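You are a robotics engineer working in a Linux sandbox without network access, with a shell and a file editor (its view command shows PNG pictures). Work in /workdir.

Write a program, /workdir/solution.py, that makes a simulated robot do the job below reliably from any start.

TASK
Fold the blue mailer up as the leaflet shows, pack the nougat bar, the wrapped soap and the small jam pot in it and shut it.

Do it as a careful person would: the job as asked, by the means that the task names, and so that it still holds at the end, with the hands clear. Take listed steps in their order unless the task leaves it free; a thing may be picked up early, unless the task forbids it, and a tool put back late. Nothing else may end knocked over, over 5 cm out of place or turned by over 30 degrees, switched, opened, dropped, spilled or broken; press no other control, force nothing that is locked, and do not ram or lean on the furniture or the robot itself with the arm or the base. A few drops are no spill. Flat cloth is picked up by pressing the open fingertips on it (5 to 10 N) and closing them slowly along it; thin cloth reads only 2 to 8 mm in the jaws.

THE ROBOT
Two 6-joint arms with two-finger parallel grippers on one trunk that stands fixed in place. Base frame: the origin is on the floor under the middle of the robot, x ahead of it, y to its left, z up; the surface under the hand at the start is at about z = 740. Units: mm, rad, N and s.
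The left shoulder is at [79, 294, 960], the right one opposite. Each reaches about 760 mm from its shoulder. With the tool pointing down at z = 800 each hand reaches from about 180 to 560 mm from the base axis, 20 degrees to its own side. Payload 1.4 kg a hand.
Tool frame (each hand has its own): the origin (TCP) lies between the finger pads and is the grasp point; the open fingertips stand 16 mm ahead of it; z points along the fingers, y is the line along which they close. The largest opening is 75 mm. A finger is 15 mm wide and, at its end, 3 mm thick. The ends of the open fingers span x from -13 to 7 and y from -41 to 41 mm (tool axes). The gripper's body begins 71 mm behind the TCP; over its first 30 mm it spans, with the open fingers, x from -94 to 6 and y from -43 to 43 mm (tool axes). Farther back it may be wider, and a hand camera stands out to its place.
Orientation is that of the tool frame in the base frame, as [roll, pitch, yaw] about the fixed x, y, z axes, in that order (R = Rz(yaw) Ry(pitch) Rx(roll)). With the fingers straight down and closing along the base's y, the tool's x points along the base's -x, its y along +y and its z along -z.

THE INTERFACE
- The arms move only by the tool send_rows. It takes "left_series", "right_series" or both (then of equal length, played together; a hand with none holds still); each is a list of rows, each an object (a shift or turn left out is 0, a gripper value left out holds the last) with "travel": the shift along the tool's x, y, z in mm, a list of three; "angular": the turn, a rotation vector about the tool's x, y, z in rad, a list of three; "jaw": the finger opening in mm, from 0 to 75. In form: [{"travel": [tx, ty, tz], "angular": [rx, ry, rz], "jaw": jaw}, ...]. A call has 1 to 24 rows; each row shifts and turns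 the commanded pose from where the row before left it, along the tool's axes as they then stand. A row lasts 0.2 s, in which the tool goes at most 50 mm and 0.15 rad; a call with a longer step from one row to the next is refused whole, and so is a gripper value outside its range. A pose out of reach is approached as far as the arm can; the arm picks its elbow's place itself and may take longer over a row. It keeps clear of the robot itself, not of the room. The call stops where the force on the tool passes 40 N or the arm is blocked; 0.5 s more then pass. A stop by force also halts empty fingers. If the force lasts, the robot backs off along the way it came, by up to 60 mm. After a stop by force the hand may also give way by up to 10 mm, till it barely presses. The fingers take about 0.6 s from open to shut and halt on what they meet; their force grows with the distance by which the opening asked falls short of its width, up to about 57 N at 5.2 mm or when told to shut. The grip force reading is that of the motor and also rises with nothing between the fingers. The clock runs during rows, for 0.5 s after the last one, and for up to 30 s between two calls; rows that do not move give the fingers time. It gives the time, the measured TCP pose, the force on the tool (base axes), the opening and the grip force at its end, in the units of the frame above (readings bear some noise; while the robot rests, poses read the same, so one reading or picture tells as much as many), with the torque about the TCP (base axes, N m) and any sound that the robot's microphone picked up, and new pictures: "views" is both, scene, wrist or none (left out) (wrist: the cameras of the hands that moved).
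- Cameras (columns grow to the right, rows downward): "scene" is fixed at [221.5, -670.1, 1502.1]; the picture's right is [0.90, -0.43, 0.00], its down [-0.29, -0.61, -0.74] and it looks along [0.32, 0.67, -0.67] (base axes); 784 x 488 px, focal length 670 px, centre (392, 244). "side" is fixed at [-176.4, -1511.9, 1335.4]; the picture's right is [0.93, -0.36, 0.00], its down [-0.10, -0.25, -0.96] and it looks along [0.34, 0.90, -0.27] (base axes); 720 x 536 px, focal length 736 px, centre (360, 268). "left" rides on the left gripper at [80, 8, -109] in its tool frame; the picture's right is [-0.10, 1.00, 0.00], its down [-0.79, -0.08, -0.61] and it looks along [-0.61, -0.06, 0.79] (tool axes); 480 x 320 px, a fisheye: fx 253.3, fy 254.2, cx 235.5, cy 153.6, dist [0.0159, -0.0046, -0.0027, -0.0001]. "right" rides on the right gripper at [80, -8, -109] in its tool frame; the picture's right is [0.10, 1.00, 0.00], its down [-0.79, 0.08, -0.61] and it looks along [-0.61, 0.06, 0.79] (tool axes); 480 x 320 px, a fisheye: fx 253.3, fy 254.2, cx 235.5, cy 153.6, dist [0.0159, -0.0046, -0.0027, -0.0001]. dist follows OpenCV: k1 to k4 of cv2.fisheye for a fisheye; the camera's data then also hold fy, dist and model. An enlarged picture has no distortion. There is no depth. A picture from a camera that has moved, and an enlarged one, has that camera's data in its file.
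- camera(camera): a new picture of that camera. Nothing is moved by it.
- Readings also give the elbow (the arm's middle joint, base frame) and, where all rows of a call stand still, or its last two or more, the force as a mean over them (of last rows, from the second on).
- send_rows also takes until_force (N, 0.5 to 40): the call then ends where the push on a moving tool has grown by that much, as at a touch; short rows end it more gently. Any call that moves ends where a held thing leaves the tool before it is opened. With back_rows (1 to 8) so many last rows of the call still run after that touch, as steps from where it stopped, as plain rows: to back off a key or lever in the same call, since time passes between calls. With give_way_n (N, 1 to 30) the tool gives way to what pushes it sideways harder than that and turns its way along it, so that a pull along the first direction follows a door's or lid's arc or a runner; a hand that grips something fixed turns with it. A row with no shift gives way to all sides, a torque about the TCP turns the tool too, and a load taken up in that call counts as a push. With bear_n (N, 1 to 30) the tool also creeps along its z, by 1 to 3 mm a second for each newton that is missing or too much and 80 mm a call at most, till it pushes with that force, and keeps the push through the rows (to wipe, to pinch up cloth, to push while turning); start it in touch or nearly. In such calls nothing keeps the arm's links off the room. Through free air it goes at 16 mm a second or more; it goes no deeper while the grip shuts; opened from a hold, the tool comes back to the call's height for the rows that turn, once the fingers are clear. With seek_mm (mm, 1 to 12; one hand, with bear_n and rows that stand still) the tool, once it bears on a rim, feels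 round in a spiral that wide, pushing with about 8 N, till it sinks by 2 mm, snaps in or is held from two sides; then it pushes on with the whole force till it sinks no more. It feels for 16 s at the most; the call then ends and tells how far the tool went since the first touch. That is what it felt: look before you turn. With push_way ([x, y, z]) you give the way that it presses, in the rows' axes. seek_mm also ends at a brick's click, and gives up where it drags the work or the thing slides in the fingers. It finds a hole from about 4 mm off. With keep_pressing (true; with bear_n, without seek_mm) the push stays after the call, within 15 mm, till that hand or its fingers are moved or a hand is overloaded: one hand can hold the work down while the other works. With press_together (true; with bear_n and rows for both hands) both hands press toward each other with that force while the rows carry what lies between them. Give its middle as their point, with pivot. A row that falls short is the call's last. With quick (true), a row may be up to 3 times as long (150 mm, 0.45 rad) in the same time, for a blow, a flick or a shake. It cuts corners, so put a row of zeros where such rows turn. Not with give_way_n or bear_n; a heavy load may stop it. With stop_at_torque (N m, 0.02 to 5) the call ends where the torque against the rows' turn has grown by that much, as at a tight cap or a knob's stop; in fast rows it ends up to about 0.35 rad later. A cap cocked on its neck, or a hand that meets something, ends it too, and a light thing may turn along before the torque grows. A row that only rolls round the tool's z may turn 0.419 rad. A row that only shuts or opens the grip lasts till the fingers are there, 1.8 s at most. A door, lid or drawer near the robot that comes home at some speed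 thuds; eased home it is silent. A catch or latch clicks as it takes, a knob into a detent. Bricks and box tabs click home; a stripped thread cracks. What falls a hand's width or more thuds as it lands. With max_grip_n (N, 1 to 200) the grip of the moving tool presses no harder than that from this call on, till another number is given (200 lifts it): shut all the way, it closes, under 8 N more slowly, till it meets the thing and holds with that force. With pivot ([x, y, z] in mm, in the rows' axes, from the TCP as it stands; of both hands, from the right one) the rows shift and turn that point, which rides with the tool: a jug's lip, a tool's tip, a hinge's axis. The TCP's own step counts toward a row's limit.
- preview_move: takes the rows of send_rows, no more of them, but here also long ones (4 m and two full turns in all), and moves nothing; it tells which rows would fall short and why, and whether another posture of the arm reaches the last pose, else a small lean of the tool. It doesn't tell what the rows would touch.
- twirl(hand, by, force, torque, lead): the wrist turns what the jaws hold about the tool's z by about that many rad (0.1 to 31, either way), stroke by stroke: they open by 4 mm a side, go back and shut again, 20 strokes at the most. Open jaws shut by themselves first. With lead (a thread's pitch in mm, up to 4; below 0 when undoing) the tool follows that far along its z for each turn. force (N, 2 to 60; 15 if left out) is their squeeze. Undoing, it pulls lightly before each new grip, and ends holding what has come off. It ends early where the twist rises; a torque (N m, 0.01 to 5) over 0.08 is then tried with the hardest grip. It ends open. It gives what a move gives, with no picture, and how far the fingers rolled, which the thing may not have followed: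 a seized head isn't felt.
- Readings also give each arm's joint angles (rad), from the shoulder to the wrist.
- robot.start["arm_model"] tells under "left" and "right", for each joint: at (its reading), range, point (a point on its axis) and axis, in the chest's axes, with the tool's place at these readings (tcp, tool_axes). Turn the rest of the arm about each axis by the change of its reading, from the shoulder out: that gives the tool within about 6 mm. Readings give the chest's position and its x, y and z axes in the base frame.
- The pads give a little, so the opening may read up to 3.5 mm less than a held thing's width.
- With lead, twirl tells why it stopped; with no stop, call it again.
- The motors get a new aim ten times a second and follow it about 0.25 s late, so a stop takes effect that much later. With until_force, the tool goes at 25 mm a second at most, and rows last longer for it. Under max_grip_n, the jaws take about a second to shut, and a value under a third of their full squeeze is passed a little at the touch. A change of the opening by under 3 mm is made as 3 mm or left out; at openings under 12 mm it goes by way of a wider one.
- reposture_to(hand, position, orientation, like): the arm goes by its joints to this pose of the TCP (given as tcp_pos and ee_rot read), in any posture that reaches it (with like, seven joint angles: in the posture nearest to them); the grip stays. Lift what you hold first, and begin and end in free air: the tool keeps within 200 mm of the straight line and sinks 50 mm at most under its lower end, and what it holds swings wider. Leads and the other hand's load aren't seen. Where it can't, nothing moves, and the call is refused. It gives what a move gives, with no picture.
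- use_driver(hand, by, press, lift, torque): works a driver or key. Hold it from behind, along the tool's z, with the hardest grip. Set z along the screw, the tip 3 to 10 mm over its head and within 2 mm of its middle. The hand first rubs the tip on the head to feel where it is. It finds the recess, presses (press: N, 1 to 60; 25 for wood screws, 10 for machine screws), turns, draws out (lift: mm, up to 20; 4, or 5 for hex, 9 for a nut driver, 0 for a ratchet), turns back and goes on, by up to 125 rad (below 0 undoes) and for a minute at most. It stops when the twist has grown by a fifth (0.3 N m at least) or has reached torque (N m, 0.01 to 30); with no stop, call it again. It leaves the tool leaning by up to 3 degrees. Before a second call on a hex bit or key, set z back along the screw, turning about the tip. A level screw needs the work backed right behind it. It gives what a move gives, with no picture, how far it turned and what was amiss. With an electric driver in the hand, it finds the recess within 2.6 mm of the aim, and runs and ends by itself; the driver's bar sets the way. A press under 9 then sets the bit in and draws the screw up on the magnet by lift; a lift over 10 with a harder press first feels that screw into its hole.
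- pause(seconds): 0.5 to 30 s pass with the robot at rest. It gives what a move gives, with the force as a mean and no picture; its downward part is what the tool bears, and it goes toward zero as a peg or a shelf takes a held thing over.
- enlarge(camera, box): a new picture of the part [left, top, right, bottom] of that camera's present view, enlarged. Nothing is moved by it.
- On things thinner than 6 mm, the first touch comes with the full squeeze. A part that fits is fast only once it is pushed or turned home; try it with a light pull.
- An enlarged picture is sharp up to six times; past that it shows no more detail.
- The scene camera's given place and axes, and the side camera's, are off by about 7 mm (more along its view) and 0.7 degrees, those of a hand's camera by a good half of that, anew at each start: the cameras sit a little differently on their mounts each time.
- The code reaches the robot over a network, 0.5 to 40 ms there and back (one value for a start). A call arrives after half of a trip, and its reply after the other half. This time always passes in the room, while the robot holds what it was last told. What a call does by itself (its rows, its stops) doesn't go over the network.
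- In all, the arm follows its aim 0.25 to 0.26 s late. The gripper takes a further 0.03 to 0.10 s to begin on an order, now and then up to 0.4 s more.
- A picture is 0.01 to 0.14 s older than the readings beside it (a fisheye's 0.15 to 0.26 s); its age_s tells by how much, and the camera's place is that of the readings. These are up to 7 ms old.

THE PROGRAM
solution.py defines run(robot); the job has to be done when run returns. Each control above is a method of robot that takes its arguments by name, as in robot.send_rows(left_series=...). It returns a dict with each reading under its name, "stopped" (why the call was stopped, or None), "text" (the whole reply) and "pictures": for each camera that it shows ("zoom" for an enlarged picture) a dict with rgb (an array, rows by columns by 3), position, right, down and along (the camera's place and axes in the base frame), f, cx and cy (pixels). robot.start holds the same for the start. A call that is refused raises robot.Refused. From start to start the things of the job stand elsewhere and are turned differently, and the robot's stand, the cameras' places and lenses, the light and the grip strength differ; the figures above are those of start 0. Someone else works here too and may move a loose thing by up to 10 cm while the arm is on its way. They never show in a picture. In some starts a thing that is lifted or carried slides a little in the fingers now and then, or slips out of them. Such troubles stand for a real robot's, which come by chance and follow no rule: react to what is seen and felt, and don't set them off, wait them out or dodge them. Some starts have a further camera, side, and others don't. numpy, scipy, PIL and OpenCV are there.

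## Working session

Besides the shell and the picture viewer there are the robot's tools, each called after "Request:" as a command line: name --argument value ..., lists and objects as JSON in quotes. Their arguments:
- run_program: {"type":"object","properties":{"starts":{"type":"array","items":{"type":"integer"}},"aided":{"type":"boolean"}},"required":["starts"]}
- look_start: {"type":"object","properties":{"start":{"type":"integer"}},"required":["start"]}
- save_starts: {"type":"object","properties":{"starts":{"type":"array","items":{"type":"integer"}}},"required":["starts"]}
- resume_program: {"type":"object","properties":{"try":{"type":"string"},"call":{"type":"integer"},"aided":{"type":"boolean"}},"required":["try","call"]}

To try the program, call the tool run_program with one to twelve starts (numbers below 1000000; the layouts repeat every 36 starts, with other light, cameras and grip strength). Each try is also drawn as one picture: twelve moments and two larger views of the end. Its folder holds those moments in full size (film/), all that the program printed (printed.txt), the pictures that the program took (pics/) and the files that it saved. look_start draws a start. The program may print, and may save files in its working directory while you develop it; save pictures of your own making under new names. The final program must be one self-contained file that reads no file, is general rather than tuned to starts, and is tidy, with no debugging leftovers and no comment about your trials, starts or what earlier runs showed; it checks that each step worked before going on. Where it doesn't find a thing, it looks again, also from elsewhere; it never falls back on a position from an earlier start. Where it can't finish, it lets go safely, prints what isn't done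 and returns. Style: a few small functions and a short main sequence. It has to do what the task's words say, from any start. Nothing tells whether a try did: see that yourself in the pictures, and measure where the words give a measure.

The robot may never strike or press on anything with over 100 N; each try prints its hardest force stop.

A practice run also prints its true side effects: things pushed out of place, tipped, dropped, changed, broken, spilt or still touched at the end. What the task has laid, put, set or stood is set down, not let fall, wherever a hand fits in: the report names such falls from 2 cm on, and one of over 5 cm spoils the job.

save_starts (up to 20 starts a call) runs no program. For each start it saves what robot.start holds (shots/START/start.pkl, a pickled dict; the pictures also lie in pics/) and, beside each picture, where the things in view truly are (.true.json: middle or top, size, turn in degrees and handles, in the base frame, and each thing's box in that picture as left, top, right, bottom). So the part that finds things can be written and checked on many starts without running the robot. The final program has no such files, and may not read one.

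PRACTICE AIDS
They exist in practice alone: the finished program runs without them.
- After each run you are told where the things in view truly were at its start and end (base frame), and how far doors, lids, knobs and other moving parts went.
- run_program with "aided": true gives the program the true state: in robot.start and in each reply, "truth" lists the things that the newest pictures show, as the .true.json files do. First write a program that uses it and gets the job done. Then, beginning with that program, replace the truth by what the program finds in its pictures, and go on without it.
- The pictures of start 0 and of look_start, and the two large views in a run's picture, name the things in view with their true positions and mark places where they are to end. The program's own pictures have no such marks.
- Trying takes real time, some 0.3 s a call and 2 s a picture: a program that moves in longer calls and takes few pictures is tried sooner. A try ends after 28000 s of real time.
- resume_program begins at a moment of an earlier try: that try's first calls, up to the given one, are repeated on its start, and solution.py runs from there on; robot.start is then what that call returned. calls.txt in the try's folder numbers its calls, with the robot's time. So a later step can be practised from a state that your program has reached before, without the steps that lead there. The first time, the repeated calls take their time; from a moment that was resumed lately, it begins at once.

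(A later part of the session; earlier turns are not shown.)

```bash
cd /workdir; cat -n src/d_*.py
```

```text
     1	# ---------------------------------------------------------------- front and back walls
     2	
     3	PINCH_V = -25
     4	FINGER = np.array([(x, s * y, z) for z, y, xs in ((16, 3, (5, -8)), (5, 4.5, (6, -17)), (-5, 6, (6.5, -25)),
     5	                                                  (-15, 7.5, (7, -34)), (-25, 9, (8, -45)), (-37, 13, (9, -60)))
     6	                   for x in xs for s in (1, -1)], float)
     7	
     8	
     9	def up(height):
    10	    return shift(z=height)
    11	
    12	
    13	def sweep(start, end, step):
    14	    return np.linspace(start, end, int(abs(end - start) / step) + 2)[1:]
    15	
    16	
    17	def shut(bot, hand, **how):
    18	    """Closes the fingers where they are and gives the opening."""
    19	    grip = bot.aim(hand)
    20	    bot.move(hand, up(1) @ grip, up(.5) @ grip, grip, jaw=0, **how)
    21	    return bot.opening(hand)
    22	
    23	
    24	def pry_pose(tilt, opening=72, back=0):
    25	    """One fingertip on the base just inside the front crease, the other beyond the front wall's edge."""
    26	    return tool_at(rot(V, tilt) @ facing(-Z, -V), (-47 - back, PINCH_V, CARD / 2), fingertip(-1, opening))
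    27	
    28	
    29	def handier_place(bot, least_x):
    30	    """A pose near the blank's own where its front wall is easier to reach, away from the goods and the leaflet."""
    31	    def ease(box):
    32	        return bot.arms[RIGHT].ease([box @ pry_pose(tilt) for tilt in (-14, 34)])
    33	
    34	    old, best = apply(bot.box, EDGE_PLACE), (ease(bot.box), None)
    35	    changes = [(x, y, turn) for x in range(-60, 41, 20) for y in range(0, -181, -30) for turn in range(0, -41, -10)]
    36	    if best[0] > .03:
    37	        return None
    38	    for x, y, turn in sorted(changes, key=lambda change: norm(vec(*change) * (1, .7, 4))):
    39	        moved = shift(x, y) @ bot.box @ pose(rot(Z, turn))
    40	        new = apply(moved, EDGE_PLACE)
    41	        left_edge = np.where(abs(new[:, :1] - old[:, 0]) < 25, old[:, 1], -70).max(1)
    42	        if (best[0] < .13 and new[:, 0].max() < max(old[:, 0].max() + 10, 600) and moved[0, 3] > least_x
    43	                and (new[:, 1] < left_edge + 3).all()):
    44	            best = max(best, (ease(moved), moved), key=lambda pair: pair[0])
    45	    return best[1]
    46	
    47	
    48	def slide_blank(bot, place):
    49	    """Slides the blank there under both fingertips; pressed on a side flap, it turns with them."""
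    50	    arm, change = bot.arms[RIGHT], place @ inv(bot.box)
    51	    spots = [apply(bot.box, (0, v, CARD / 2)) for v in (-190, -125, -40, 30)]
    52	    start = max((tool_at(leaning(arm.bearing(spot), lean), spot) for spot in spots for lean in (5, 20)),
    53	                key=lambda start: min(.15, arm.ease([start, change @ start])))
    54	    way = (inv(place) @ (change @ start - start))[:3, 3]
    55	    bot.go(RIGHT, up(60) @ start, up(5) @ start, jaw=56)
    56	    bot.go(RIGHT, start, step=2, push=-9 * Z)
    57	    bot.box = place
    58	    bot.go(RIGHT, change @ start, step=8, turn=3, push=4.5 * way / norm(way) - 9 * Z)
    59	    bot.go(RIGHT, up(50) @ change @ start, step=12)
    60	
    61	
    62	def refind_blank(bot):
    63	    """Looks for the blank from high above its last known place."""
    64	    arm, above = bot.arms[RIGHT], bot.box[:3, 3] + 160 * Z
    65	    bot.go(RIGHT, max((tool_at(leaning(arm.bearing(above), lean), above) for lean in (10, 25, 40)),
    66	                      key=lambda goal: min(.15, arm.ease([goal]))), jaw=72)
    67	    found = find_blank([bot.photograph(RIGHT)], heading(bot.box[:, 0]) + np.arange(-48, 49, 3))
    68	    bot.box = bot.box if found is None else found
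    69	    bot.look(RIGHT, {'front': 8})
    70	
    71	
    72	def hover_at_front(bot, least_x):
    73	    """Comes over the front wall and looks until the blank is found right under the hand and in easy reach."""
    74	    for _ in range(6):
    75	        place, before = handier_place(bot, least_x), bot.box
    76	        if place is not None:
    77	            slide_blank(bot, place)
    78	        else:
    79	            bot.move(RIGHT, up(45) @ pry_pose(-2), jaw=72)
    80	            if bot.look(RIGHT, {'front': 8}) and norm(twist(inv(before) @ bot.box)) < 20:
    81	                return
    82	        refind_blank(bot)
    83	    raise Stuck('the front wall could not be reached')
    84	
    85	
    86	def pry_front(bot, press):
    87	    """Holds the base down with one finger while the other catches the front wall's edge and tips it up."""
    88	    bot.move(RIGHT, up(4) @ pry_pose(-2), jaw=72)
    89	    bot.move(RIGHT, pry_pose(-2), step=2, push=-press * Z)
    90	    bot.move(RIGHT, *[pry_pose(-2, back=-k) for k in (.2, .4, .6)], jaw=0, max_grip_n=10, push=-press * Z)
    91	    width = bot.opening(RIGHT)
    92	    bot.move(RIGHT, *[pry_pose(tilt, width, 36 - width / 2) for tilt in sweep(0, 32, 5)], push=-press * Z)
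    93	    bot.go(RIGHT, jaw=75, push=-press * Z, max_grip_n=200)
    94	    bot.folds['front'] = bot.folds.get('front', 0) * .6 + 12
    95	
    96	
    97	def front_grip(angle, height, v=PINCH_V, skew=0):
    98	    """The fingers on both faces of the front wall, with their tips so high above its crease."""
    99	    return panel('front', front=angle) @ tool_at(rot(Z, skew) @ facing(U, -V), (-56.5 - height, v, 0))
   100	
   101	
   102	def pinch_front(bot):
   103	    """Gets one finger under the half-raised front wall and lifts it upright between both."""
   104	    lean, rest = 14, bot.folds['front']
   105	
   106	    def edge(angle):
   107	        return apply(panel('front', front=angle), (-117.7, PINCH_V, -CARD / 2))
   108	
   109	    depth = (edge(rest)[2] - .75) / cos(lean)
   110	
   111	    def width(angle):
   112	        return depth * cos(lean + angle) / sin(lean + angle) + CARD
   113	
   114	    def fork(angle, extra=0):
   115	        return tool_at(rot(V, -lean) @ facing(-Z, -V), edge(angle), fingertip(1, width(angle) + extra) - depth * Z)
   116	
   117	    bot.move(RIGHT, shift(-7, 0, 30) @ fork(rest, 8), shift(-7, 0, 1) @ fork(rest, 8), jaw=min(75, width(rest) + 8))
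   118	    bot.move(RIGHT, fork(rest, 4), step=4)
   119	    bot.move(RIGHT, *map(fork, np.linspace(rest, rest + 3, 5)), jaw=0, max_grip_n=12, push=-5 * Z)
   120	    bot.move(RIGHT, *map(fork, sweep(rest + 3, rest + 13, 3)), push=-5 * Z)
   121	    bot.move(RIGHT, *map(fork, sweep(rest + 13, 90 - lean, 6)), jaw=0, max_grip_n=200, push=-6 * Z)
   122	    bot.move(RIGHT, front_grip(88, 63 - depth), push=-4 * Z)
   123	    bot.folds['front'] = 87
   124	    if 1.5 < bot.opening(RIGHT) < 4.5 and bot.look(RIGHT, {'front': 2}):
   125	        u, v, _ = apply(inv(bot.box @ panel('front', **bot.folds)) @ bot.measured(RIGHT), TIP)
   126	        return -56.5 - u, v
   127	    bot.go(RIGHT, jaw=50)
   128	    bot.folds['front'] = rest
   129	
   130	
   131	def take_front_wall(bot):
   132	    """Ends with the front wall upright in the right hand; gives the grip's height and place along it."""
   133	    press, least_x = 25, bot.box[0, 3] - 75
   134	    for _ in range(8):
   135	        hover_at_front(bot, least_x)
   136	        try:
   137	            if bot.folds['front'] < 17:
   138	                pry_front(bot, press)
   139	            elif grip := pinch_front(bot):
   140	                return grip
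   141	        except Blocked:
   142	            press -= 4
   143	            bot.go(RIGHT, jaw=75, max_grip_n=200)
   144	    raise Stuck('the front wall could not be raised')
   145	
   146	
   147	def crease_walls(bot, grip):
   148	    """Hangs the blank from its front wall; the left hand takes a back ear and overbends both walls."""
   149	    hinge = pose(rot(Z, 20) @ rot(U, 35), (300, -80, 980)) @ shift(56.5)
   150	    bot.move(RIGHT, up(60) @ front_grip(85, *grip), up(220) @ front_grip(62, *grip),
   151	             inv(bot.box) @ hinge @ front_grip(62, *grip), step=25, turn=6)
   152	    hanging = 28
   153	    bot.box = hinge @ about(-56.5 * U, V, 62 - hanging)
   154	
   155	    def ear_grip(v=100):
   156	        return tool_at(facing(-V, -U), (88, v, 0))
   157	
   158	    bot.move(LEFT, ear_grip(200), jaw=70)
   159	    bot.move(LEFT, ear_grip(), step=25)
   160	    if not 1.3 < shut(bot, LEFT) < 4.5:
   161	        raise Stuck('the back ear was not caught')
   162	
   163	    def bent(front, back=0, v=100):
   164	        return about(-56.5 * U, V, hanging - front) @ panel('back', back=back) @ ear_grip(v)
   165	
   166	    bot.move(LEFT, *map(bent, sweep(hanging, 148, 7)))
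   167	    bot.move(LEFT, *map(bent, sweep(148, 15, 7)))
   168	    bot.move(LEFT, *[bent(15, angle) for angle in sweep(0, 160, 7)])
   169	    bot.robot.pause(seconds=4)
   170	    bot.move(LEFT, *[bent(15, angle) for angle in sweep(160, 80, 7)], bent(28, 70))
   171	    bot.go(LEFT, jaw=60)
   172	    bot.move(LEFT, bent(28, 70, 190))
   173	    bot.park(LEFT)
   174	
   175	
   176	def lay_down(bot, grip, place):
   177	    """Sets the blank down there and holds it by the upright front wall, clear of the left ears."""
   178	    bot.box = place
   179	    bot.move(RIGHT, up(150) @ front_grip(62, *grip), up(40) @ front_grip(70, *grip), up(2) @ front_grip(88, *grip),
   180	             step=20)
   181	    bot.move(RIGHT, front_grip(75, *grip), front_grip(62, *grip), jaw=36)
   182	    bot.move(RIGHT, front_grip(62, 100, -55, 25))
   183	    bot.folds = {'front': 57, 'back': 66}
   184	    if not bot.look(RIGHT, {'front': 8, 'back': 8, 'lid': 4}, slack=10):
   185	        raise Stuck('the blank was not found after laying it down')
   186	    angle = bot.folds['front']
   187	    bot.move(RIGHT, *[front_grip(angle + 2, height, -55, 25) for height in (80, 50, 33)], jaw=30, step=20)
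   188	    bot.move(RIGHT, *[front_grip(angle + more, 33, -55, 25) for more in (4, 6, 8, 10)], jaw=0)
   189	    if not 1.3 < bot.opening(RIGHT) < 4.5:
   190	        raise Stuck('the front wall was not caught again')
   191	    bot.move(RIGHT, front_grip(90, 33, -55, 25), push=-4 * Z)
   192	    bot.box, bot.folds['front'] = place, 90
   193	    bot.move(RIGHT, front_grip(90, 33, -55, 25), step=15, push=-10 * Z)
   194	
   195	
   196	# ---------------------------------------------------------------- ears
   197	
   198	def rod(side, azimuth, pitch):
   199	    """The tool's axes with the shut fingers reaching in from that side, turned by azimuth toward the lid."""
   200	    return facing(vec(sin(azimuth) * cos(pitch), -side * cos(azimuth) * cos(pitch), -sin(pitch)),
   201	                  vec(-cos(azimuth), -side * sin(azimuth), 0))
   202	
   203	
   204	def front_ear_path(side):
   205	    """The shut fingers sweep the front ear round until it nearly lies on the front wall."""
   206	    axes = facing(vec(.18, -.84 if side > 0 else .36, -1), side * V)
   207	    wall, path = panel('front', front=90), []
   208	    finger = (FINGER - TIP) @ axes.T @ wall[:3, :3]
   209	    finger = finger[finger[:, 0] > -22]
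   210	    for angle in (-25, 0, 20, 40, 60, 80, 100, 120, 135, 150, 160, 168, 174):
   211	        normal = vec(0, -side * sin(angle), cos(angle))
   212	        touch = vec(-91.5, side * (89.9 + 38 * cos(angle)), 38 * sin(angle)) - normal * CARD / 2
   213	        path.append(tool_at(axes, apply(wall, touch - finger[(finger @ normal).argmax()] * (0, 1, 1))))
   214	    return path
   215	
   216	
   217	def back_ear_path(side, wall):
   218	    azimuth, pitch, height = (46, 40, 24) if side > 0 else (80, 56, 30)
   219	    way = ((0, -22, 172), (0, -16, 124), (.05, 2, 127), (.2, 20, 122), (.5, 34, 106), (.75, 37, 86), (.9, 29, 64),
   220	           (1, 18, 55), (1, 10, 52), (1, 5, 52))
   221	    return [tool_at(rod(side, 25 + part * (azimuth - 25), 32 + part * (pitch - 32)),
   222	                    apply(panel('back', back=wall), (56.5 + height, side * v, off))) for part, off, v in way]
   223	
   224	
   225	def fold_ears(bot, hand):
   226	    """Overbends both ears of the hand's side so that they stay turned in."""
   227	    side = SIDE[hand]
   228	    front, back = front_ear_path(side), back_ear_path(side, bot.folds['back'])
   229	    walls = {'back': 4, 'lid': 3}
   230	    bot.move(hand, shift(0, side * 40, 90) @ front[0], jaw=0)
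   231	    bot.look(hand, walls)
   232	    bot.move(hand, shift(0, side * 10, 30) @ front[0], front[0])
   233	    bot.move(hand, *front[1:-3], step=15)
   234	    bot.move(hand, *front[-3:], shift(-2) @ front[-1], push=-4.5 * U)
   235	    bot.move(hand, front[-5], front[-7], shift(0, side * 20, 70) @ front[-7])
   236	    bot.folds[hand + ' front ear'] = 87
   237	    bot.move(hand, shift(-30, side * 40, 90) @ back[0])
   238	    bot.look(hand, {**walls, hand + ' front ear': 5})
   239	    back = back_ear_path(side, bot.folds['back'] - 2 * (side > 0))
   240	    bot.move(hand, *back[:2])
   241	    bot.move(hand, *back[2:], step=15)
   242	    bot.move(hand, back[-3], shift(-10, side * 10, 70) @ back[-3])
   243	    bot.folds[hand + ' back ear'] = 87
   244	
   245	
   246	def stroke_back_wall(bot):
   247	    """A stroke along the top of the left back ear pulls the back wall up; it springs back only a little."""
   248	    start, *stroke = [tool_at(rod(1, 20, 12), (u, 73, z)) for u, z in ((38, 63), (30, 61), (20, 57), (12, 53))]
   249	    bot.move(LEFT, shift(0, 10, 43) @ start, up(33) @ start)
   250	    bot.move(LEFT, start, step=12, push=-6 * Z)
   251	    bot.move(LEFT, *stroke, step=6, push=-8 * Z)
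   252	    bot.move(LEFT, up(15) @ stroke[-1], up(45) @ stroke[-1], shift(-20, 80, 75) @ stroke[-1])
   253	    bot.folds['back'] = 76
   254	
   255	
   256	def astride_axes(side, tilt, lean):
   257	    return rot(U, -side * tilt) @ rot(V, -lean) @ facing(-Z, -U)
   258	
   259	
   260	def at_ears(side, u, v, height):
   261	    return tool_at(astride_axes(side, 0, 38), (u, side * v, height))
   262	
   263	
   264	def right_back_wall(bot):
   265	    """Takes the right back ear and turns the back wall upright, against the hold of the left double wall."""
   266	    def grip(angle):
   267	        return about(56.5 * U, V, 90 - angle) @ at_ears(-1, 24, 89.9, 26)
   268	
   269	    for _ in range(4):
   270	        bot.move(RIGHT, shift(-45, -15, 60) @ grip(88), jaw=30)
   271	        bot.look(RIGHT, {'front': 3, 'back': 8, 'lid': 3, 'right back ear': 4}, slack=3)
   272	        angle = bot.folds['back']
   273	        if 84 < angle < 90:
   274	            bot.move(RIGHT, shift(-45, -90, 70) @ grip(88))
   275	            return
   276	        bot.move(RIGHT, shift(-15, 0, 45) @ grip(angle), grip(angle), step=20)
   277	        shut(bot, RIGHT)
   278	        bot.go(LEFT, jaw=0, max_grip_n=25)
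   279	        bot.move(RIGHT, grip(89), grip(89), turn=2.5)
   280	        bot.go(LEFT, jaw=0, max_grip_n=200)
   281	        bot.folds['back'] = 87
   282	        bot.move(RIGHT, grip(88), grip(88), shift(-15, 0, 45) @ grip(88), jaw=30)
   283	    raise Stuck('the back wall would not stay upright')
   284	
   285	
   286	# ---------------------------------------------------------------- side walls
   287	
   288	def astride(side, height, opening=9):
   289	    """One finger on each face of the side wall."""
   290	    return tool_at(astride_axes(side, 0, 30), (-8, side * (94.5 - opening / 2), height))
   291	
   292	
   293	def caliper(side, fold, low=32):
   294	    """One fingertip backs the upright outer wall, the other holds the inner wall at that fold."""
   295	    along = np.interp(fold, (90, 150), (45, 51))
   296	    inner = (vec(93.3 - 6.8 * sin(fold / 2), 61 + 6.8 * cos(fold / 2)) + along * vec(-sin(fold), cos(fold))
   297	             + CARD / 2 * vec(cos(fold), sin(fold)))
   298	    span = vec(94.6, low) - inner
   299	    v, z = inner + span / 2
   300	    return tool_at(astride_axes(side, -heading(span), 30), (-8, side * v, z)), norm(span)
   301	
   302	
   303	def raise_side(bot, hand, lift):
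   304	    """The other hand lifts this side of the box and lowers its flap onto the fingers, which push it up and over."""
   305	    side, holder = SIDE[hand], OTHER[hand]
   306	    (over, width), hold = caliper(side, 70), bot.aim(holder)
   307	
   308	    def finger(v, z, opening=0):
   309	        return tool_at(over[:3, :3], (-8, side * v, z), fingertip(-side, opening))
   310	
   311	    pokes = [(7, 190, 100)] + [(u, v, 24) for u in (20, -8) for v in (125, 85, 85, 125)]
   312	    bot.move(hand, *[at_ears(side, *poke) for poke in pokes], jaw=0)
   313	    bot.move(hand, finger(255, 135))
   314	    bot.move(holder, lift @ hold, step=15)
   315	    bot.move(hand, finger(260, 55), finger(185, 57))
   316	    bot.move(holder, hold, step=15, push=-8 * Z)
   317	    bot.folds.update({hand + ' outer': 28, hand + ' top': 5, hand + ' inner': 5})
   318	    bot.move(hand, finger(152, 88), finger(120, 98, width / 2), finger(95, 106, width), jaw=(0, width / 2, width), step=20)
   319	    bot.move(hand, finger(72, 105, width), finger(56, 94, width), over, step=15)
   320	    rolls, widths = zip(*[caliper(side, fold, np.interp(fold, (90, 150), (32, 13))) for fold in (90, 105, 120, 135, 148)])
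   321	    bot.move(hand, *rolls, jaw=widths)
   322	    bot.folds.update({f'{hand} {name}': 90 for name in ('front ear', 'back ear', 'outer', 'top', 'inner')})
   323	
   324	
   325	def squeeze_side(bot, hand):
   326	    """Squeezes the rolled inner wall flat on the ears, which clamps them."""
   327	    side, widths = SIDE[hand], (38, 32, 25, 18, 11)
   328	    bot.move(hand, *[astride(side, 9 + k, width - 2) for k, width in enumerate(widths)], jaw=widths, max_grip_n=200)
   329	    bot.move(hand, *[astride(side, height) for height in (13.5, 14, 14.5)], jaw=0)
   330	    if not 6.5 < bot.opening(hand) < 11:
   331	        raise Stuck(f'the {hand} wall did not roll over')
   332	
   333	
   334	def sink_till_click(bot, hand, goals):
   335	    """Goes down through the poses until both tabs have clicked or the push gets firm."""
   336	    for goal in goals:
   337	        if bot.clicks < 2:
   338	            bot.move(hand, goal)
   339	            if bot.reply[hand + '_contact_force'][2] > 18:
   340	                break
   341	
   342	
   343	def press_tabs(bot, hand):
   344	    """Strokes the inner wall down into its slots and, if its tabs don't both click, presses on its top."""
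   345	    side = SIDE[hand]
   346	    bot.move(hand, astride(side, 22), jaw=16)
   347	    bot.move(hand, *[astride(side, height) for height in (22, 21.5, 21, 20.5, 20)], jaw=0, max_grip_n=10)
   348	    sink_till_click(bot, hand, [astride(side, height) for height in (18, 16.5, 15, 13, 11)])
   349	    bot.move(hand, astride(side, 19), astride(side, 20), astride(side, 21), astride(side, 76), jaw=22, max_grip_n=200)
   350	    if bot.clicks < 2:
   351	        bot.move(hand, *[astride(side, height, 13) for height in (75, 73, 71, 69)], jaw=0)
   352	        sink_till_click(bot, hand, [astride(side, height, 13) for height in (65, 63.5, 62, 60, 58, 55)])
   353	        bot.move(hand, astride(side, 80, 11))
   354	
   355	
   356	def lock_side(bot, hand):
   357	    """Brings the tabs of the rolled inner wall into their slots."""
   358	    side, bot.clicks = SIDE[hand], 0
   359	    squeeze_side(bot, hand)
   360	    for _ in range(3):
   361	        press_tabs(bot, hand)
   362	        if bot.clicks:
   363	            return
   364	        bot.move(hand, astride(side, 78), astride(side, 76), astride(side, 40), jaw=26)
   365	    raise Stuck(f'the tabs of the {hand} wall did not click')
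   366	
   367	
   368	def hold_side(bot, hand):
   369	    side = SIDE[hand]
   370	    bot.move(hand, *[astride(side, height) for height in (80, 78, 50, 26)], jaw=26)
   371	    bot.move(hand, *[astride(side, height) for height in (25, 24.5, 24)], jaw=0)
   372	    if not 6.5 < bot.opening(hand) < 11:
   373	        raise Stuck(f'the {hand} wall was not caught')
   374	
   375	
   376	def release_side(bot, hand):
   377	    grip = bot.aim(hand)
   378	    bot.move(hand, up(1) @ grip, up(2) @ grip, up(3) @ grip, shift(-15, 0, 70) @ grip,
   379	             shift(-10, SIDE[hand] * 90, 100) @ grip, jaw=28)
   380	
   381	
   382	def release_front(bot):
   383	    grip = bot.aim(RIGHT)
   384	    bot.go(RIGHT, jaw=40)
   385	    bot.move(RIGHT, grip @ up(-50), shift(0, -60, 40) @ grip @ up(-50))
   386	
   387	
   388	def carry(bot, hand, place, height=6):
   389	    """The hand that holds the box takes it there."""
   390	    grip = bot.aim(hand)
   391	    bot.move(hand, up(height) @ grip, inv(bot.box) @ place @ up(height) @ grip, step=25, turn=5)
   392	    bot.box = place
   393	    bot.move(hand, grip, push=-6 * Z)
   394	
   395	
   396	def fold_tray(bot):
   397	    """Steps 2 to 5 of the leaflet. The left wall clamps the ears until the right one is locked."""
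   398	    x = 395 + np.clip(bot.box[0, 3] - 450, 0, 15)
   399	    left_place, right_place = on_table(x - 10, -175, -25), on_table(x + 5, -175, -10)
   400	    grip = take_front_wall(bot)
   401	    crease_walls(bot, grip)
   402	    lay_down(bot, grip, on_table(x, -280, -12))
   403	    fold_ears(bot, LEFT)
   404	    stroke_back_wall(bot)
   405	    carry(bot, RIGHT, left_place, 0)
   406	    raise_side(bot, LEFT, about(-150 * V, U, 15))
   407	    squeeze_side(bot, LEFT)
   408	    release_front(bot)
   409	    carry(bot, LEFT, right_place)
   410	    fold_ears(bot, RIGHT)
   411	    right_back_wall(bot)
   412	    raise_side(bot, RIGHT, up(25) @ about(93.3 * V, -U, 14))
   413	    lock_side(bot, RIGHT)
   414	    hold_side(bot, RIGHT)
   415	    lock_side(bot, LEFT)
   416	    bot.move(LEFT, shift(-30, 120) @ astride(1, 160))
   417	    carry(bot, RIGHT, on_table(x, -185, -40))
   418	    release_side(bot, RIGHT)
   419	    bot.park(RIGHT)
```

```bash
cd /workdir; cat src/e_*.py src/f_*.py src/g_*.py; cat dev/hooks.py; cat tmp/d7.py
```

```text
# ---------------------------------------------------------------- the goods

Good = namedtuple('Good', 'name length width height tint depth grip_height grip_force slot')
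GOODS = (Good('nougat bar', 85, 30, 17, vec(-.10, -.30), 17, 7, 5.5, 2),
         Good('soap', 58, 40, 20, vec(-.31, -.04), 20, 11.5, 14, 47),
         Good('jam pot', 45, 45, 30, vec(-.06, .22), 6, 15, 14, -45.5))
WOOD = vec(.25, .44)
HANDY_SPOT = vec(405, 25, TABLE)


def footprint(good):
    if good.length == good.width:
        return np.array([rot(Z, angle) @ U for angle in range(0, 360, 15)]) * good.width / 2
    return np.array([(x * good.length / 2, y * good.width / 2, 0) for x, y in ((1, 1), (-1, 1), (-1, -1), (1, -1))])


def match_good(sight, good, middle, reach, cell, yaws):
    """The score and pose of the best match near middle: the good's tint within its outline, bare wood around."""
    picture, camera = sight
    half, count = int(70 / cell), int(reach / cell)
    colours, seen = plan_view(picture, camera, middle[:2] - cell * (half + count), (2 * (half + count) + 1,) * 2, cell,
                              good.height)
    tint = -np.diff(np.log(colours + 6))
    wood = seen & (norm(tint - WOOD, axis=-1) < .2)
    if wood.mean() < .1:
        return 0, None
    tint -= np.median(tint[wood], 0)
    share = tint @ good.tint / (good.tint @ good.tint)
    alike = np.float32(seen * np.clip(share, 0, 1) * (norm(tint - share[..., None] * good.tint, axis=-1) < .14))
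    bare = np.float32(seen & (norm(tint, axis=-1) < .1))
    eye, matches = camera[:3, 3] - (*middle[:2], TABLE + good.height), []
    for yaw in yaws if good.length > good.width else yaws[:1]:
        top = footprint(good) @ rot(Z, yaw).T
        outline = np.r_[top, top + (eye - top) * good.depth / (eye[2] + good.depth)][:, :2]
        shape = np.zeros((2 * half + 1,) * 2, 'f4')
        cv2.fillConvexPoly(shape, cv2.convexHull(np.int32((outline / cell + half) * 16)), 1, shift=4)
        ring = cv2.dilate(shape, np.ones((int(8 / cell) * 2 + 1,) * 2, 'u1')) - shape
        scores = (cv2.matchTemplate(alike, shape / shape.sum() - ring / ring.sum(), cv2.TM_CCORR)
                  * (.4 + .6 * cv2.matchTemplate(bare, ring / ring.sum(), cv2.TM_CCORR)))
        _, score, _, place = cv2.minMaxLoc(scores)
        matches.append((score, *(middle[:2] + cell * (vec(*place) - count)), yaw))
    score, x, y, yaw = max(matches)
    return score, pose(rot(Z, yaw), (x, y, TABLE))


def find_good(sight, good, middles):
    """The score and pose of the good within some 60 mm of any of these places."""
    score, place = max((match_good(sight, good, middle, 60, 3, np.arange(0, 180, 10)) for middle in middles),
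                       key=lambda match: match[0])
    if score > 0:
        score, place = match_good(sight, good, place[:3, 3], 14, 1, heading(place[:, 0]) + np.arange(-12, 12.1, 1.5))
    return score, place


def around(middle, along, across):
    return [middle + (x, y, 0) for x in along for y in across]


def survey_goods(bot, goods, turn):
    """Looks over the table from several places; gives the pose of each good that was found."""
    best = {good.name: (.35, None) for good in goods}
    for x, y, azimuth, lean in (270, 200, -20, 0), (400, 200, -60, 5), (490, 90, -10, 15), (380, 20, -80, 10):
        bot.go(LEFT, tool_at(leaning(azimuth + turn, lean), (x, y, TABLE + 200)), jaw=75, max_grip_n=200)
        sight = bot.photograph(LEFT)
        for good in goods:
            match = find_good(sight, good, around(vec(200, -130, TABLE), range(0, 601, 100), range(0, 501, 100)))
            best[good.name] = max(best[good.name], match, key=lambda match: match[0])
        if min(score for score, _ in best.values()) > .55:
            break
    return {name: place for name, (_, place) in best.items() if place is not None}


def hand_is_clear(bot, goal, others):
    """Whether the open hand keeps off the tray and the other goods at that pose."""
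    hull = apply(inv(bot.box) @ goal, [(x, y, z) for x, z in ((-100, -55), (10, -55), (55, -90), (100, -110))
                                       for y in (-45, 45)])
    tips = apply(goal, [(x, y, 10) for x in (-18, 12) for y in (-36, 36)])
    return (not np.all(abs(hull[:, :2]) < (70, 140), 1).any()
            and not any(np.all(abs(apply(inv(place), tips)[:, :2]) < (good.length / 2, good.width / 2), 1).any()
                        for good, place in others))


def hover_over(goal):
    return up(45) @ goal @ up(-30)


def plan_grasp(bot, good, place, others):
    """A grasp from which the good can be set into its slot: the poses for taking and for leaving it."""
    arm, middle = bot.arms[LEFT], place[:3, 3]
    bearing = arm.bearing(middle)
    turns = (0, -30, 30, -60, 60, -90) if good.length == good.width else [(heading(place[:, 0]) - bearing + 90) % 180 - 90]
    for lean in 32, 27, 37, 22:
        u = 1.6 * (lean - 32)
        ahead = np.clip(5 - u, -(good.length - good.width) / 2, (good.length - good.width) / 2)
        for turn in turns:
            take = pose(rot(Z, bearing + turn), middle) @ tool_at(leaning(0, lean), (-ahead, 0, good.grip_height))
            if arm.ease([hover_over(take), take]) > .1 and hand_is_clear(bot, take, others):
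                return take, tool_at(leaning(0, lean), (u, good.slot, good.grip_height + CARD / 2 + .5))


def plan_drag(bot, good, place):
    """Poses for the shut fingers on the good's top, here and at a spot where it is easy to take."""
    arm, middle = bot.arms[LEFT], place[:3, 3]
    room = vec(good.length / 2 - 13, good.width / 2 - 9, 0)
    nearer = place[:3, :3] @ np.clip(apply(inv(place), arm.points[0]), -room, room)
    plans = []
    for part, turn, lean in ((0, 0, 25), (0, 0, 38), (0, 0, 46), (0, 0, 10), (0, -45, 10), (.5, 0, 46), (1, 0, 46),
                             (1, 0, 50), (1, 0, 54)):
        top = nearer * part + good.height * Z
        plans.append([tool_at(leaning(arm.bearing(spot) + turn, tilt), spot + top, (5, 0, 16))
                      for spot, tilt in ((middle, lean), (HANDY_SPOT, min(lean, 38)))])
    return max(plans, key=lambda plan: min(.12, arm.ease([hover_over(plan[0]), *plan])))


def see_again(bot, good, place):
    """The good's pose from a close look, or None if it is gone."""
    score, place = find_good(bot.photograph(LEFT), good, around(place[:3, 3], (0, -70, 70), (0, -70, 70)))
    return place if score > .42 else None


def stayed(before, after):
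    return abs(after[:2, 3] - before[:2, 3]).max() < 12 and abs(after[:, 0] @ before[:, 1]) < sin(10)


def drag(bot, start, end):
    """Slides a good over the table with the fingertips on its top."""
    bot.go(LEFT, up(15) @ start @ up(-8), up(6) @ start, jaw=0)
    bot.go(LEFT, start, step=2, push=-3.5 * Z)
    bot.go(LEFT, end, step=12, turn=3, push=-3.5 * Z)
    bot.go(LEFT, up(60) @ end, step=20)


def pack(bot, good, take, leave):
    """Takes the good, carries it low to the tray and sets it down in its slot; tells whether it got there."""
    def holding():
        return bot.opening(LEFT) > 12

    beside = shift(-30, 175 - good.slot) @ leave
    bot.go(LEFT, up(25) @ take @ up(-10), take, jaw=min(75, good.width + 22), step=15)
    bot.go(LEFT, *[up(k / 10) @ take for k in range(7)], jaw=0, max_grip_n=good.grip_force)
    for goal, step in (up(28) @ take @ up(-10), 10), (bot.box @ up(36) @ beside, 25), (bot.box @ up(80) @ beside, 25):
        bot.go(LEFT, goal, step=step, turn=6)
        if not holding():
            return False
    bot.look(LEFT, {'lid': 2})
    bot.move(LEFT, shift(-8, 0, 80) @ leave, step=20)
    held = holding()
    bot.move(LEFT, up(8) @ leave, step=12)
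    bot.move(LEFT, leave, leave, step=3)
    bot.move(LEFT, leave, leave, leave, up(10) @ leave, jaw=bot.opening(LEFT) + 7, step=5)
    bot.move(LEFT, up(60) @ leave, shift(-20, 0, 100) @ leave, up(120) @ beside, step=25)
    return held


def pack_goods(bot):
    """Packs the goods, those first that can be taken as they lie."""
    left, places = list(GOODS), {}
    for attempt in range(16):
        if any(good.name not in places for good in left):
            places.update(survey_goods(bot, [good for good in left if good.name not in places], attempt % 3 * 12))
        known = sorted(((good, places[good.name]) for good in left if good.name in places),
                       key=lambda pair: norm(pair[1][:3, 3] - bot.arms[LEFT].points[0]))
        if not known:
            continue

        def grasp_of(good, place):
            return plan_grasp(bot, good, place, [pair for pair in known if pair[0] is not good])

        good, place = next((pair for pair in known if grasp_of(*pair)), known[0])
        grasp = grasp_of(good, place)
        bot.go(LEFT, hover_over((grasp or plan_drag(bot, good, place))[0]), jaw=75, max_grip_n=200)
        del places[good.name]
        now = see_again(bot, good, place)
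        if now is not None and not stayed(place, now):
            places[good.name] = now
        elif now is not None and grasp:
            if pack(bot, good, *(grasp_of(good, now) or grasp)):
                left = [other for other in left if other is not good]
        elif now is not None:
            drag(bot, *plan_drag(bot, good, now))
        if not left:
            return
    raise Stuck('not packed: ' + ', '.join(good.name for good in left))


# ---------------------------------------------------------------- the lid

def wing_path(side):
    """One finger backs the lid while the other sweeps the wing round; gives poses and openings."""
    pitch, height = (15, 35) if side > 0 else (35, 45)
    lid, axes = panel('lid', back=90), rot(Z, -side * pitch) @ facing(-side * V, -U)
    way = ((-22, 150, 30), (-14, 114, 30), (20, 114, 44), (37, 104, 56), (40, 87, 58), (33, 68, 50), (21, 55, 36),
           (10, 49, 20), (4, 48, 9))
    return ([lid @ tool_at(axes, (117.7 + height, side * v, off), fingertip(np.sign(axes[2, 1]), width))
             for off, v, width in way], [width for *_, width in way])


def leave_wing(bot, hand):
    path, widths = wing_path(SIDE[hand])
    bot.move(hand, *path[-2:3:-1], shift(0, SIDE[hand] * 45) @ path[4], shift(0, SIDE[hand] * 70, 70) @ path[4],
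             jaw=widths[-2:3:-1] + [widths[4]] * 2)
    bot.folds[hand + ' wing'] = 97


def squeeze_wing(bot, hand):
    """Overbends the wing so that it stays turned in; ends with wing and lid between the fingers."""
    path, widths = wing_path(SIDE[hand])
    for _ in range(3):
        bot.move(hand, shift(-20, SIDE[hand] * 40, 50) @ path[0], jaw=widths[0], max_grip_n=200)
        bot.look(hand, {'lid': 2})
        bot.move(hand, path[0])
        bot.move(hand, *path[1:], jaw=widths[1:], step=15)
        if 4.3 < shut(bot, hand) < 9:
            bot.folds[hand + ' wing'] = 172
            return
        bot.move(hand, path[-1], path[-2], shift(0, SIDE[hand] * 110) @ path[-2], jaw=24, step=15)
    raise Stuck(f'the {hand} wing was not folded')


def on_tuck(lid, tuck, along, slant, width=None):
    """The near fingertip on the tuck flap and, unless the width is given, the far one on the lid."""
    frames = panel_frames({'back': 90, 'lid': lid, 'tuck': tuck})
    touch = apply(inv(frames['lid']) @ frames['tuck'], (227.5 + along, -20, -CARD / 2))
    width = width or (touch[2] + CARD / 2) / cos(slant)
    return frames['lid'] @ tool_at(rot(V, slant) @ facing(-U, -V), touch, fingertip(1, width)), width


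def on_lid(lid, along, slant, width):
    return panel('lid', back=90, lid=lid) @ tool_at(rot(V, slant) @ facing(-U, -V), (117.7 + along, -20, -CARD / 2),
                                                    fingertip(-1, width))


def fold_tuck(bot):
    """While the left hand holds the lid, the right pushes the tuck flap over and keeps it between its fingers."""
    start = on_tuck(0, -20, 40, -15, 46)[0]
    bot.move(RIGHT, shift(0, -110) @ start, start, jaw=46)
    for way, towards, force in ((((0, 43, -15), (20, 43, -15), (40, 43, -15)), 25, 7),
                                (((55, 43, -12), (70, 42, -10)), 60, 7), (((85, 39, -7), (100, 35, -3)), 90, 7)):
        bot.move(RIGHT, *[on_tuck(0, *stage, 46)[0] for stage in way], step=10,
                 push=-force * vec(cos(towards), 0, sin(towards)))
    held, width = on_tuck(0, 118, 33, 0)
    bot.move(RIGHT, on_tuck(0, 110, 34, 0, 38)[0], held, jaw=(38, width), push=-5 * Z)


def lower_lid(bot):
    """Brings the lid down with the tuck flap bent in, lets the flap go inside the front wall and presses home."""
    for way, push in ((((12, 10, 34), (25, 24, 36), (40, 39, 36)), -5 * Z), (((52, 40, 36), (59, 40, 36), (65, 40, 36)), (1, 0, -5))):
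        poses, widths = zip(*[on_tuck(lid, 120, along, slant) for lid, slant, along in way])
        bot.move(RIGHT, *poses, jaw=widths, step=10, push=push, max_grip_n=10)
    way = (68, 55, 52), (74, 66, 62), (82, 75, 70), (90, 85, 70)
    bot.move(RIGHT, *[on_lid(lid, 65, slant, width) for lid, slant, width in way], jaw=[w for *_, w in way], step=6,
             push=-7 * Z, max_grip_n=200)
    bot.move(RIGHT, up(90) @ on_lid(90, 65, 85, 70), step=15)
    bot.folds.update({'lid': 90, 'tuck': 90})


def shut_mailer(bot):
    """Steps 6 and 7 of the leaflet."""
    bot.park(LEFT)
    bot.move(RIGHT, shift(-20, -20) @ astride(-1, 130), jaw=26)
    bot.look(RIGHT, {'lid': 2})
    hold_side(bot, RIGHT)
    carry(bot, RIGHT, on_table(bot.box[0, 3], -80, 0))
    squeeze_wing(bot, LEFT)
    release_side(bot, RIGHT)
    bot.go(LEFT, push=-8 * Z)
    squeeze_wing(bot, RIGHT)
    leave_wing(bot, RIGHT)
    fold_tuck(bot)
    leave_wing(bot, LEFT)
    lower_lid(bot)


# ---------------------------------------------------------------- the job

def let_go(bot):
    """Opens both hands where they are, draws them out along the fingers and parks them."""
    for hand, arm in bot.arms.items():
        with suppress(Blocked):
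            bot.go(hand, arm.goal, up(1) @ arm.goal, up(2) @ arm.goal, up(40) @ arm.goal @ up(-40),
                   jaw=min(75, bot.opening(hand) + 28), max_grip_n=200)
    for hand, arm in bot.arms.items():
        with suppress(Blocked):
            bot.go(hand, shift(0, 30 * SIDE[hand], max(0, TABLE + 170 - arm.goal[2, 3])) @ arm.goal)
            bot.park(hand)


def run(robot):
    bot = Bot(robot)
    steps = [(calibrate, 'finding the mailer'), (fold_tray, 'folding it'), (pack_goods, 'packing the goods'),
             (shut_mailer, 'shutting the lid')]
    try:
        while steps:
            steps[0][0](bot)
            steps.pop(0)
        print('The mailer is folded, packed and shut.')
    except (Stuck, robot.Refused) as trouble:
        print(f'Stopped: {trouble}. Not done:', ', '.join(name for _, name in steps))
    let_go(bot)

# ======================= dev hooks
import pickle,sys,traceback
np.set_printoptions(precision=1,suppress=True,linewidth=200)
LOG=open('log.txt','w'); DEV={'n':0,'k':0,'truth':{}}
def log(*a): print(*a,file=LOG,flush=True)
def _short(n): return ''.join(w[0] for w in n.split()[2:])
def truth(r):
    for t in r.get('truth',[]): DEV['truth'][t['name']]=t
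    T=r.get('truth',[])
    return ' '.join(f"{_short(t['name'])}={t['now']:.0f}" for t in T if 'now' in t and abs(t['now'])>3.5 and not 87.5<t['now']<92)+' '+' '.join(f"[{t['centre'][0]:.0f},{t['centre'][1]:.0f},{t['centre'][2]-741:.0f}] y{(t['yaw']+270)%360-180:.0f} t{t['tilt']}" for t in T if t['name']=='blue mailer')
class Counter:
    def __init__(s,r): s.r=r; s.start=r.start; s.Refused=r.Refused
    def __getattr__(s,k):
        def f(**kw):
            DEV['n']+=1; r=getattr(s.r,k)(**kw); DEV['last']=r
            if k=='send_rows':
                x=[l for l in r['text'].split('\n') if any(w in l for w in('heard','stopped','out of reach'))]
                if x: log('   TEXT',DEV['n'],' | '.join(x)[:150])
            return r
        return f
def _caller():
    f=sys._getframe(2)
    while f.f_code.co_name in('move','go','park','shut','<listcomp>'): f=f.f_back
    return f.f_code.co_name
_go=Bot.go
def go(s,h,*g,**k):
    try: _go(s,h,*g,**k)
    finally:
        Bi=inv(s.box); G=s.arms[h].goal; r=s.reply; I=lambda v:','.join(f'{x:.0f}' for x in v)
        log(DEV['n'],h[0],f"{r['clock']:.0f}",_caller(),'to',I(apply(Bi@G,TIP)),'e',I(Bi[:3,:3]@(apply(s.measured(h),TIP)-apply(G,TIP))),'F',I(Bi[:3,:3]@r[h+'_contact_force']),'w',r[h+'_grip_width'],'|',truth(r))
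Bot.go=go
_photo=Bot.photograph
def photograph(s,h): DEV['pic']=_photo(s,h); return DEV['pic']
Bot.photograph=photograph
def overlay(pic,view,folds,k=2):
    im=cv2.resize(pic['rgb'][...,::-1],None,fx=k,fy=k,interpolation=cv2.INTER_CUBIC); im=np.uint8(255*(im/255)**.75)
    P,seen=visible_edges(pic,view,folds)
    for u,v in project(pic,view,on_panels(folds,EDGE_PANEL[seen],P[seen]))*k: cv2.circle(im,(int(u),int(v)),1,(0,255,0),-1)
    return im
_fit=fit_mailer
def fit_mailer(*a,**k):
    r=_fit(*a,**k); DEV.setdefault('fits',[]).append(r[0]); return r
_look=Bot.look
def look(s,h,loose={},*a,**k):
    box,folds=s.box,dict(s.folds); DEV['fits']=[]; ok=_look(s,h,loose,*a,**k); pic,cam=DEV['pic']; DEV['k']+=1; T=DEV['last'].get('truth',[])
    cv2.imwrite(f"s{DEV['k']:03d}.png",overlay(pic,inv(s.box)@cam,s.folds)); pickle.dump((pic,cam,box,folds,loose,a,k,T),open(f"look{DEV['k']:03d}.pkl",'wb'))
    tr={t['name'][12:].replace(' wall','').replace('lid wing','wing').replace(' flap',''):t['now'] for t in T if 'now' in t}
    log('  LOOK',DEV['k'],h[0],_caller(),f"n={max(DEV['fits'])}/{visible_edges(pic,inv(s.box)@cam,s.folds)[1].sum()}",'d',twist(inv(box)@s.box).round(0),f'box {s.box[0,3]:.0f},{s.box[1,3]:.0f},{heading(s.box[:,0]):.1f}',' '.join(f"{_short('a b '+n)}={s.folds.get(n,0):.1f}({tr.get(n,'?')})" for n in loose),'|',truth(DEV['last']).split('[')[-1] if T else '')
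    return ok
Bot.look=look
_solve=solve_flaws
def solve_flaws(b,sights): r=_solve(b,sights); log('  cal',len(sights),round(r,1)); return r
def save(b,name,**extra):
    pickle.dump(({h:a.__dict__ for h,a in b.arms.items()},{k:v for k,v in b.__dict__.items() if k not in('robot','reply','arms')},DEV['n'],extra),open(name+'.pkl','wb')); log('SAVED',name,'at call',DEV['n'])
def load(robot,path):
    A,rest,DEV['n'],extra=pickle.load(open('/workdir/runs/'+path+'.pkl','rb')); b=Bot.__new__(Bot); b.__dict__.update(rest); b.robot=Counter(robot); b.reply=robot.start; b.arms={}; b.extra=extra
    for h,d in A.items(): b.arms[h]=Arm.__new__(Arm); b.arms[h].__dict__.update(d)
    return b
def snap(b,cam='side',half=170,at=(0,0,60)):
    cams=DEV.setdefault('cams',{})
    if cam not in cams:
        try: cams[cam]=b.robot.camera(camera=cam)['pictures'][cam]
        except Exception: DEV['n']-=1; return snap(b,'scene',half,at)
    c=cams[cam]; P=apply(b.box,at); u,v=project(c,camera_pose(c),P); k=half*c['f']/norm(P-c['position']); H,W=c['rgb'].shape[:2]
    r=b.robot.enlarge(camera=cam,box=[max(0,int(u-k*W/H)),max(0,int(v-k)),min(W,int(u+k*W/H)),min(H,int(v+k))])
    DEV['k']+=1; cv2.imwrite(f"s{DEV['k']:03d}.png",r['pictures']['zoom']['rgb'][...,::-1]); log('   SNAP',DEV['k'],truth(r))
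def _stage(name):
    f=globals()[name]
    def g(b,*a,**k):
        save(b,'_'.join([name]+[x for x in a if isinstance(x,str)]).replace(' ','_')+(a[0].name[:4] if a and isinstance(a[0],Good) else ''),args=[tuple(x) if isinstance(x,Good) else x for x in a])
        try: return f(b,*a,**k)
        except Exception as e:
            if not getattr(e,'seen',0): e.seen=1; log('FAIL',repr(e) if isinstance(e,Stuck) else traceback.format_exc())
            raise
    globals()[name]=g
for _n in('take_front_wall','crease_walls','lay_down','fold_ears','stroke_back_wall','right_back_wall','raise_side','lock_side','pack_goods','pack','shut_mailer','fold_tuck','lower_lid'):
    if _n in globals(): _stage(_n)
def _things(): return ' '.join(f"{t['name'].split()[-1]}[{t['centre'][0]:.0f},{t['centre'][1]:.0f},{t['centre'][2]-740:.0f}]y{t.get('yaw',0):.0f}t{t.get('tilt',0)}" for t in DEV['last'].get('truth',[]) if t['name'] in('nougat bar','wrapped soap','small jam pot'))
_fg=find_good
def find_good(sight,good,middles):
    r=_fg(sight,good,middles); log('  GOOD',good.name,f'{r[0]:.2f}',None if r[1] is None else (r[1][:2,3].round(0),round(heading(r[1][:,0]))),'|',_things()); return r
_let_go=let_go
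def let_go(b):
    log('END',_things()); snap(b,'scene',190); snap(b); _let_go(b)
_run=run
def whole(robot):
    try: _run(Counter(robot))
    except Exception: log('CRASH',traceback.format_exc())
exec(open('/workdir/dev/dry.py').read())
HULL=np.array([(x,y,z) for x in np.linspace(-100,10,8) for y in np.linspace(-45,45,6) for z in(-52,-85)]+[(-44+32*cos(a),32*sin(a),z) for a in range(0,360,30) for z in range(-250,-85,20)]+[(x,y,z) for x in(20,60,100) for y in(-20,20) for z in(-98,-128)]+[(x,y+np.sign(y)*10,z) for x,y,z in FINGER])
HH={}; _s=Bot.send
def send2(s,hand,ticks,o,again=2):
    f=sys._getframe(2); f=f.f_back if f.f_code.co_name=='move' else f; key=(f.f_code.co_name,f.f_lineno,hand[0])
    O=s.arms[OTHER[hand]].goal
    for T,w in ticks: HH[key]=min(HH.get(key,999),round(hand_dist(apply(inv(O)@T,HULL)).min()),round(hand_dist(apply(inv(T)@O,HULL)).min()))
    arm=s.arms[hand]; q=getattr(arm,'fq',arm.rest)
    for T,w in ticks:
        q,e=arm.inverse(T,q); m=abs(q[:,None]-arm.limits).min(1); room=min(apply(T,(0,0,-240))[0]-125,(T@arm.mount)[0,3]-170)
        WORST[key]=min(WORST.get(key,(9,)),(round(m.min()-e/50,2),f'q{m.argmin()+1}'),(round(room/150,2),'body'))
    arm.fq=q; arm.sent=T; s.reply={**s.reply,hand+'_joint angles':np.insert(q,2,0),hand+'_contact_force':[0,0,0]}; s.clicks+=1
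Bot.send=send2
_l=Bot.look
def look2(s,h,loose={},**k):
    return _l(s,h,loose,**k)
def report():
    print(' '.join(f'{k[0]}:{k[1]}{k[2]}={v[0]}{v[1]}' for k,v in bad(.13))); print('HH',' '.join(f'{k[0]}:{k[1]}{k[2]}={v}' for k,v in HH.items() if v<30)); HH.clear()
if __name__=='__main__' and len(sys.argv)>1:
  for i in sys.argv[1:]:
    b=fresh(int(i)); take_front_wall=lambda b:(b.folds.update(front=87),b.move(RIGHT,front_grip(88,42)),(42,-25))[2]
    fold_tray(b); shut_mailer(b); report()
```

```bash
cd /workdir; cat dev/dry.py | head -50; python3 tmp/d7.py 1 21
```

```text
import pickle,sys,glob
for f in sorted(glob.glob('/workdir/src/[a-g]_*.py')): exec(open(f).read())
np.set_printoptions(precision=1,suppress=True,linewidth=200)
class Fake:
    def pause(s,**k): pass
    def __init__(s,i): s.start=pickle.load(open(f'/workdir/shots/{i}/start.pkl','rb'))
GRID=np.array([(u,v,0.) for u in np.arange(-117,283,7) for v in np.arange(-221,222,7)]); _o=[];_p=[]
for i,(n,(*_,o)) in enumerate(PANELS.items()): m=inside(o,GRID); _p+=list(GRID[m])+[(*c,0) for c in o]; _o+=[i]*(m.sum()+len(o))
_o=np.array(_o);_p=np.array(_p); OWN=[list(PANELS)[i] for i in _o]
def cloud(f): return on_panels(f,_o,_p)
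def boxd(P,lo,hi): return norm(np.maximum(0,np.maximum(vec(*lo)-P,P-vec(*hi))),axis=1)
def hand_dist(P):
    cyl=np.hypot(np.maximum(0,np.hypot(P[:,0]+44,P[:,1])-32),np.maximum(0,np.maximum(-250-P[:,2],P[:,2]+85)))
    return np.min([boxd(P,(-100,-45,-85),(10,45,-52)),cyl,boxd(P,(0,-20,-128),(100,20,-98))],0)
NEAR={}
def near(lim=12): return [(k,v) for k,v in NEAR.items() if v[0]<lim]
WORST={}; ROWS=[0]
def send(self,hand,ticks,options,again=2):
    arm=self.arms[hand]; q=getattr(arm,'fq',arm.rest); f=sys._getframe(2); f=f.f_back if f.f_code.co_name=='move' else f; key=(f.f_code.co_name,f.f_lineno,hand[0])
    for T,w in ticks:
        q,e=arm.inverse(T,q); m=abs(q[:,None]-arm.limits).min(1); room=min(apply(T,(0,0,-240))[0]-125,(T@arm.mount)[0,3]-170)
        WORST[key]=min(WORST.get(key,(9,)),(round(m.min()-e/50,2),f'q{m.argmin()+1}'),(round(room/150,2),'body'))
        G=arm.true_tool(q); P=apply(inv(G)@self.box,cloud(self.folds)); d=hand_dist(P)
        k=d.argmin(); NEAR[key]=min(NEAR.get(key,(999,)),(round(d[k]),OWN[k]))
    arm.fq=q; arm.sent=T; self.reply={**self.reply,hand+'_joint angles':np.insert(q,2,0)}; ROWS[0]+=len(ticks)*.2+.7; self.clicks+=1
class Any(float):
    __lt__=__gt__=lambda a,b:True
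Bot.send=send; Bot.opening=lambda s,h:Any(68); Bot.measured=lambda s,h:s.arms[h].goal
Bot.photograph=lambda s,h:None; find_blank=lambda *a:None
def look(s,h,loose={},**k):
    for n in loose: s.folds.setdefault(n,0)
    return True
Bot.look=look
LAY=pickle.load(open('/workdir/tmp/lay2.pkl','rb'))
def fresh(i):
    b=Bot(Fake(i)); m=LAY[i]['blue mailer']; b.box=on_table(*m[0][:2],m[1]+90); WORST.clear(); NEAR.clear(); ROWS[0]=0; b.park(LEFT); b.park(RIGHT); return b
def bad(lim=.12): return [(k,v) for k,v in WORST.items() if v[0]<lim]
park:186l=0.09q4 park:186r=-0.03body lay_down:187r=0.06q3 lay_down:188r=0.11q3 release_side:378r=-0.06body squeeze_wing:24r=0.09q4
HH fold_ears:233l=25 fold_ears:234l=20 fold_ears:235l=25 fold_ears:241l=29 squeeze_side:328l=26 fold_ears:241r=7 fold_ears:242r=15 fold_tuck:54r=23 fold_tuck:57r=16 leave_wing:15l=20
park:186r=0.04body lay_down:187r=0.11q3 release_side:378r=0.03body squeeze_wing:24r=0.06q4
HH fold_ears:233l=25 fold_ears:234l=20 fold_ears:235l=25 fold_ears:241l=29 squeeze_side:328l=26 fold_ears:241r=7 fold_ears:242r=16 fold_tuck:54r=23 fold_tuck:57r=16 leave_wing:15l=20
```

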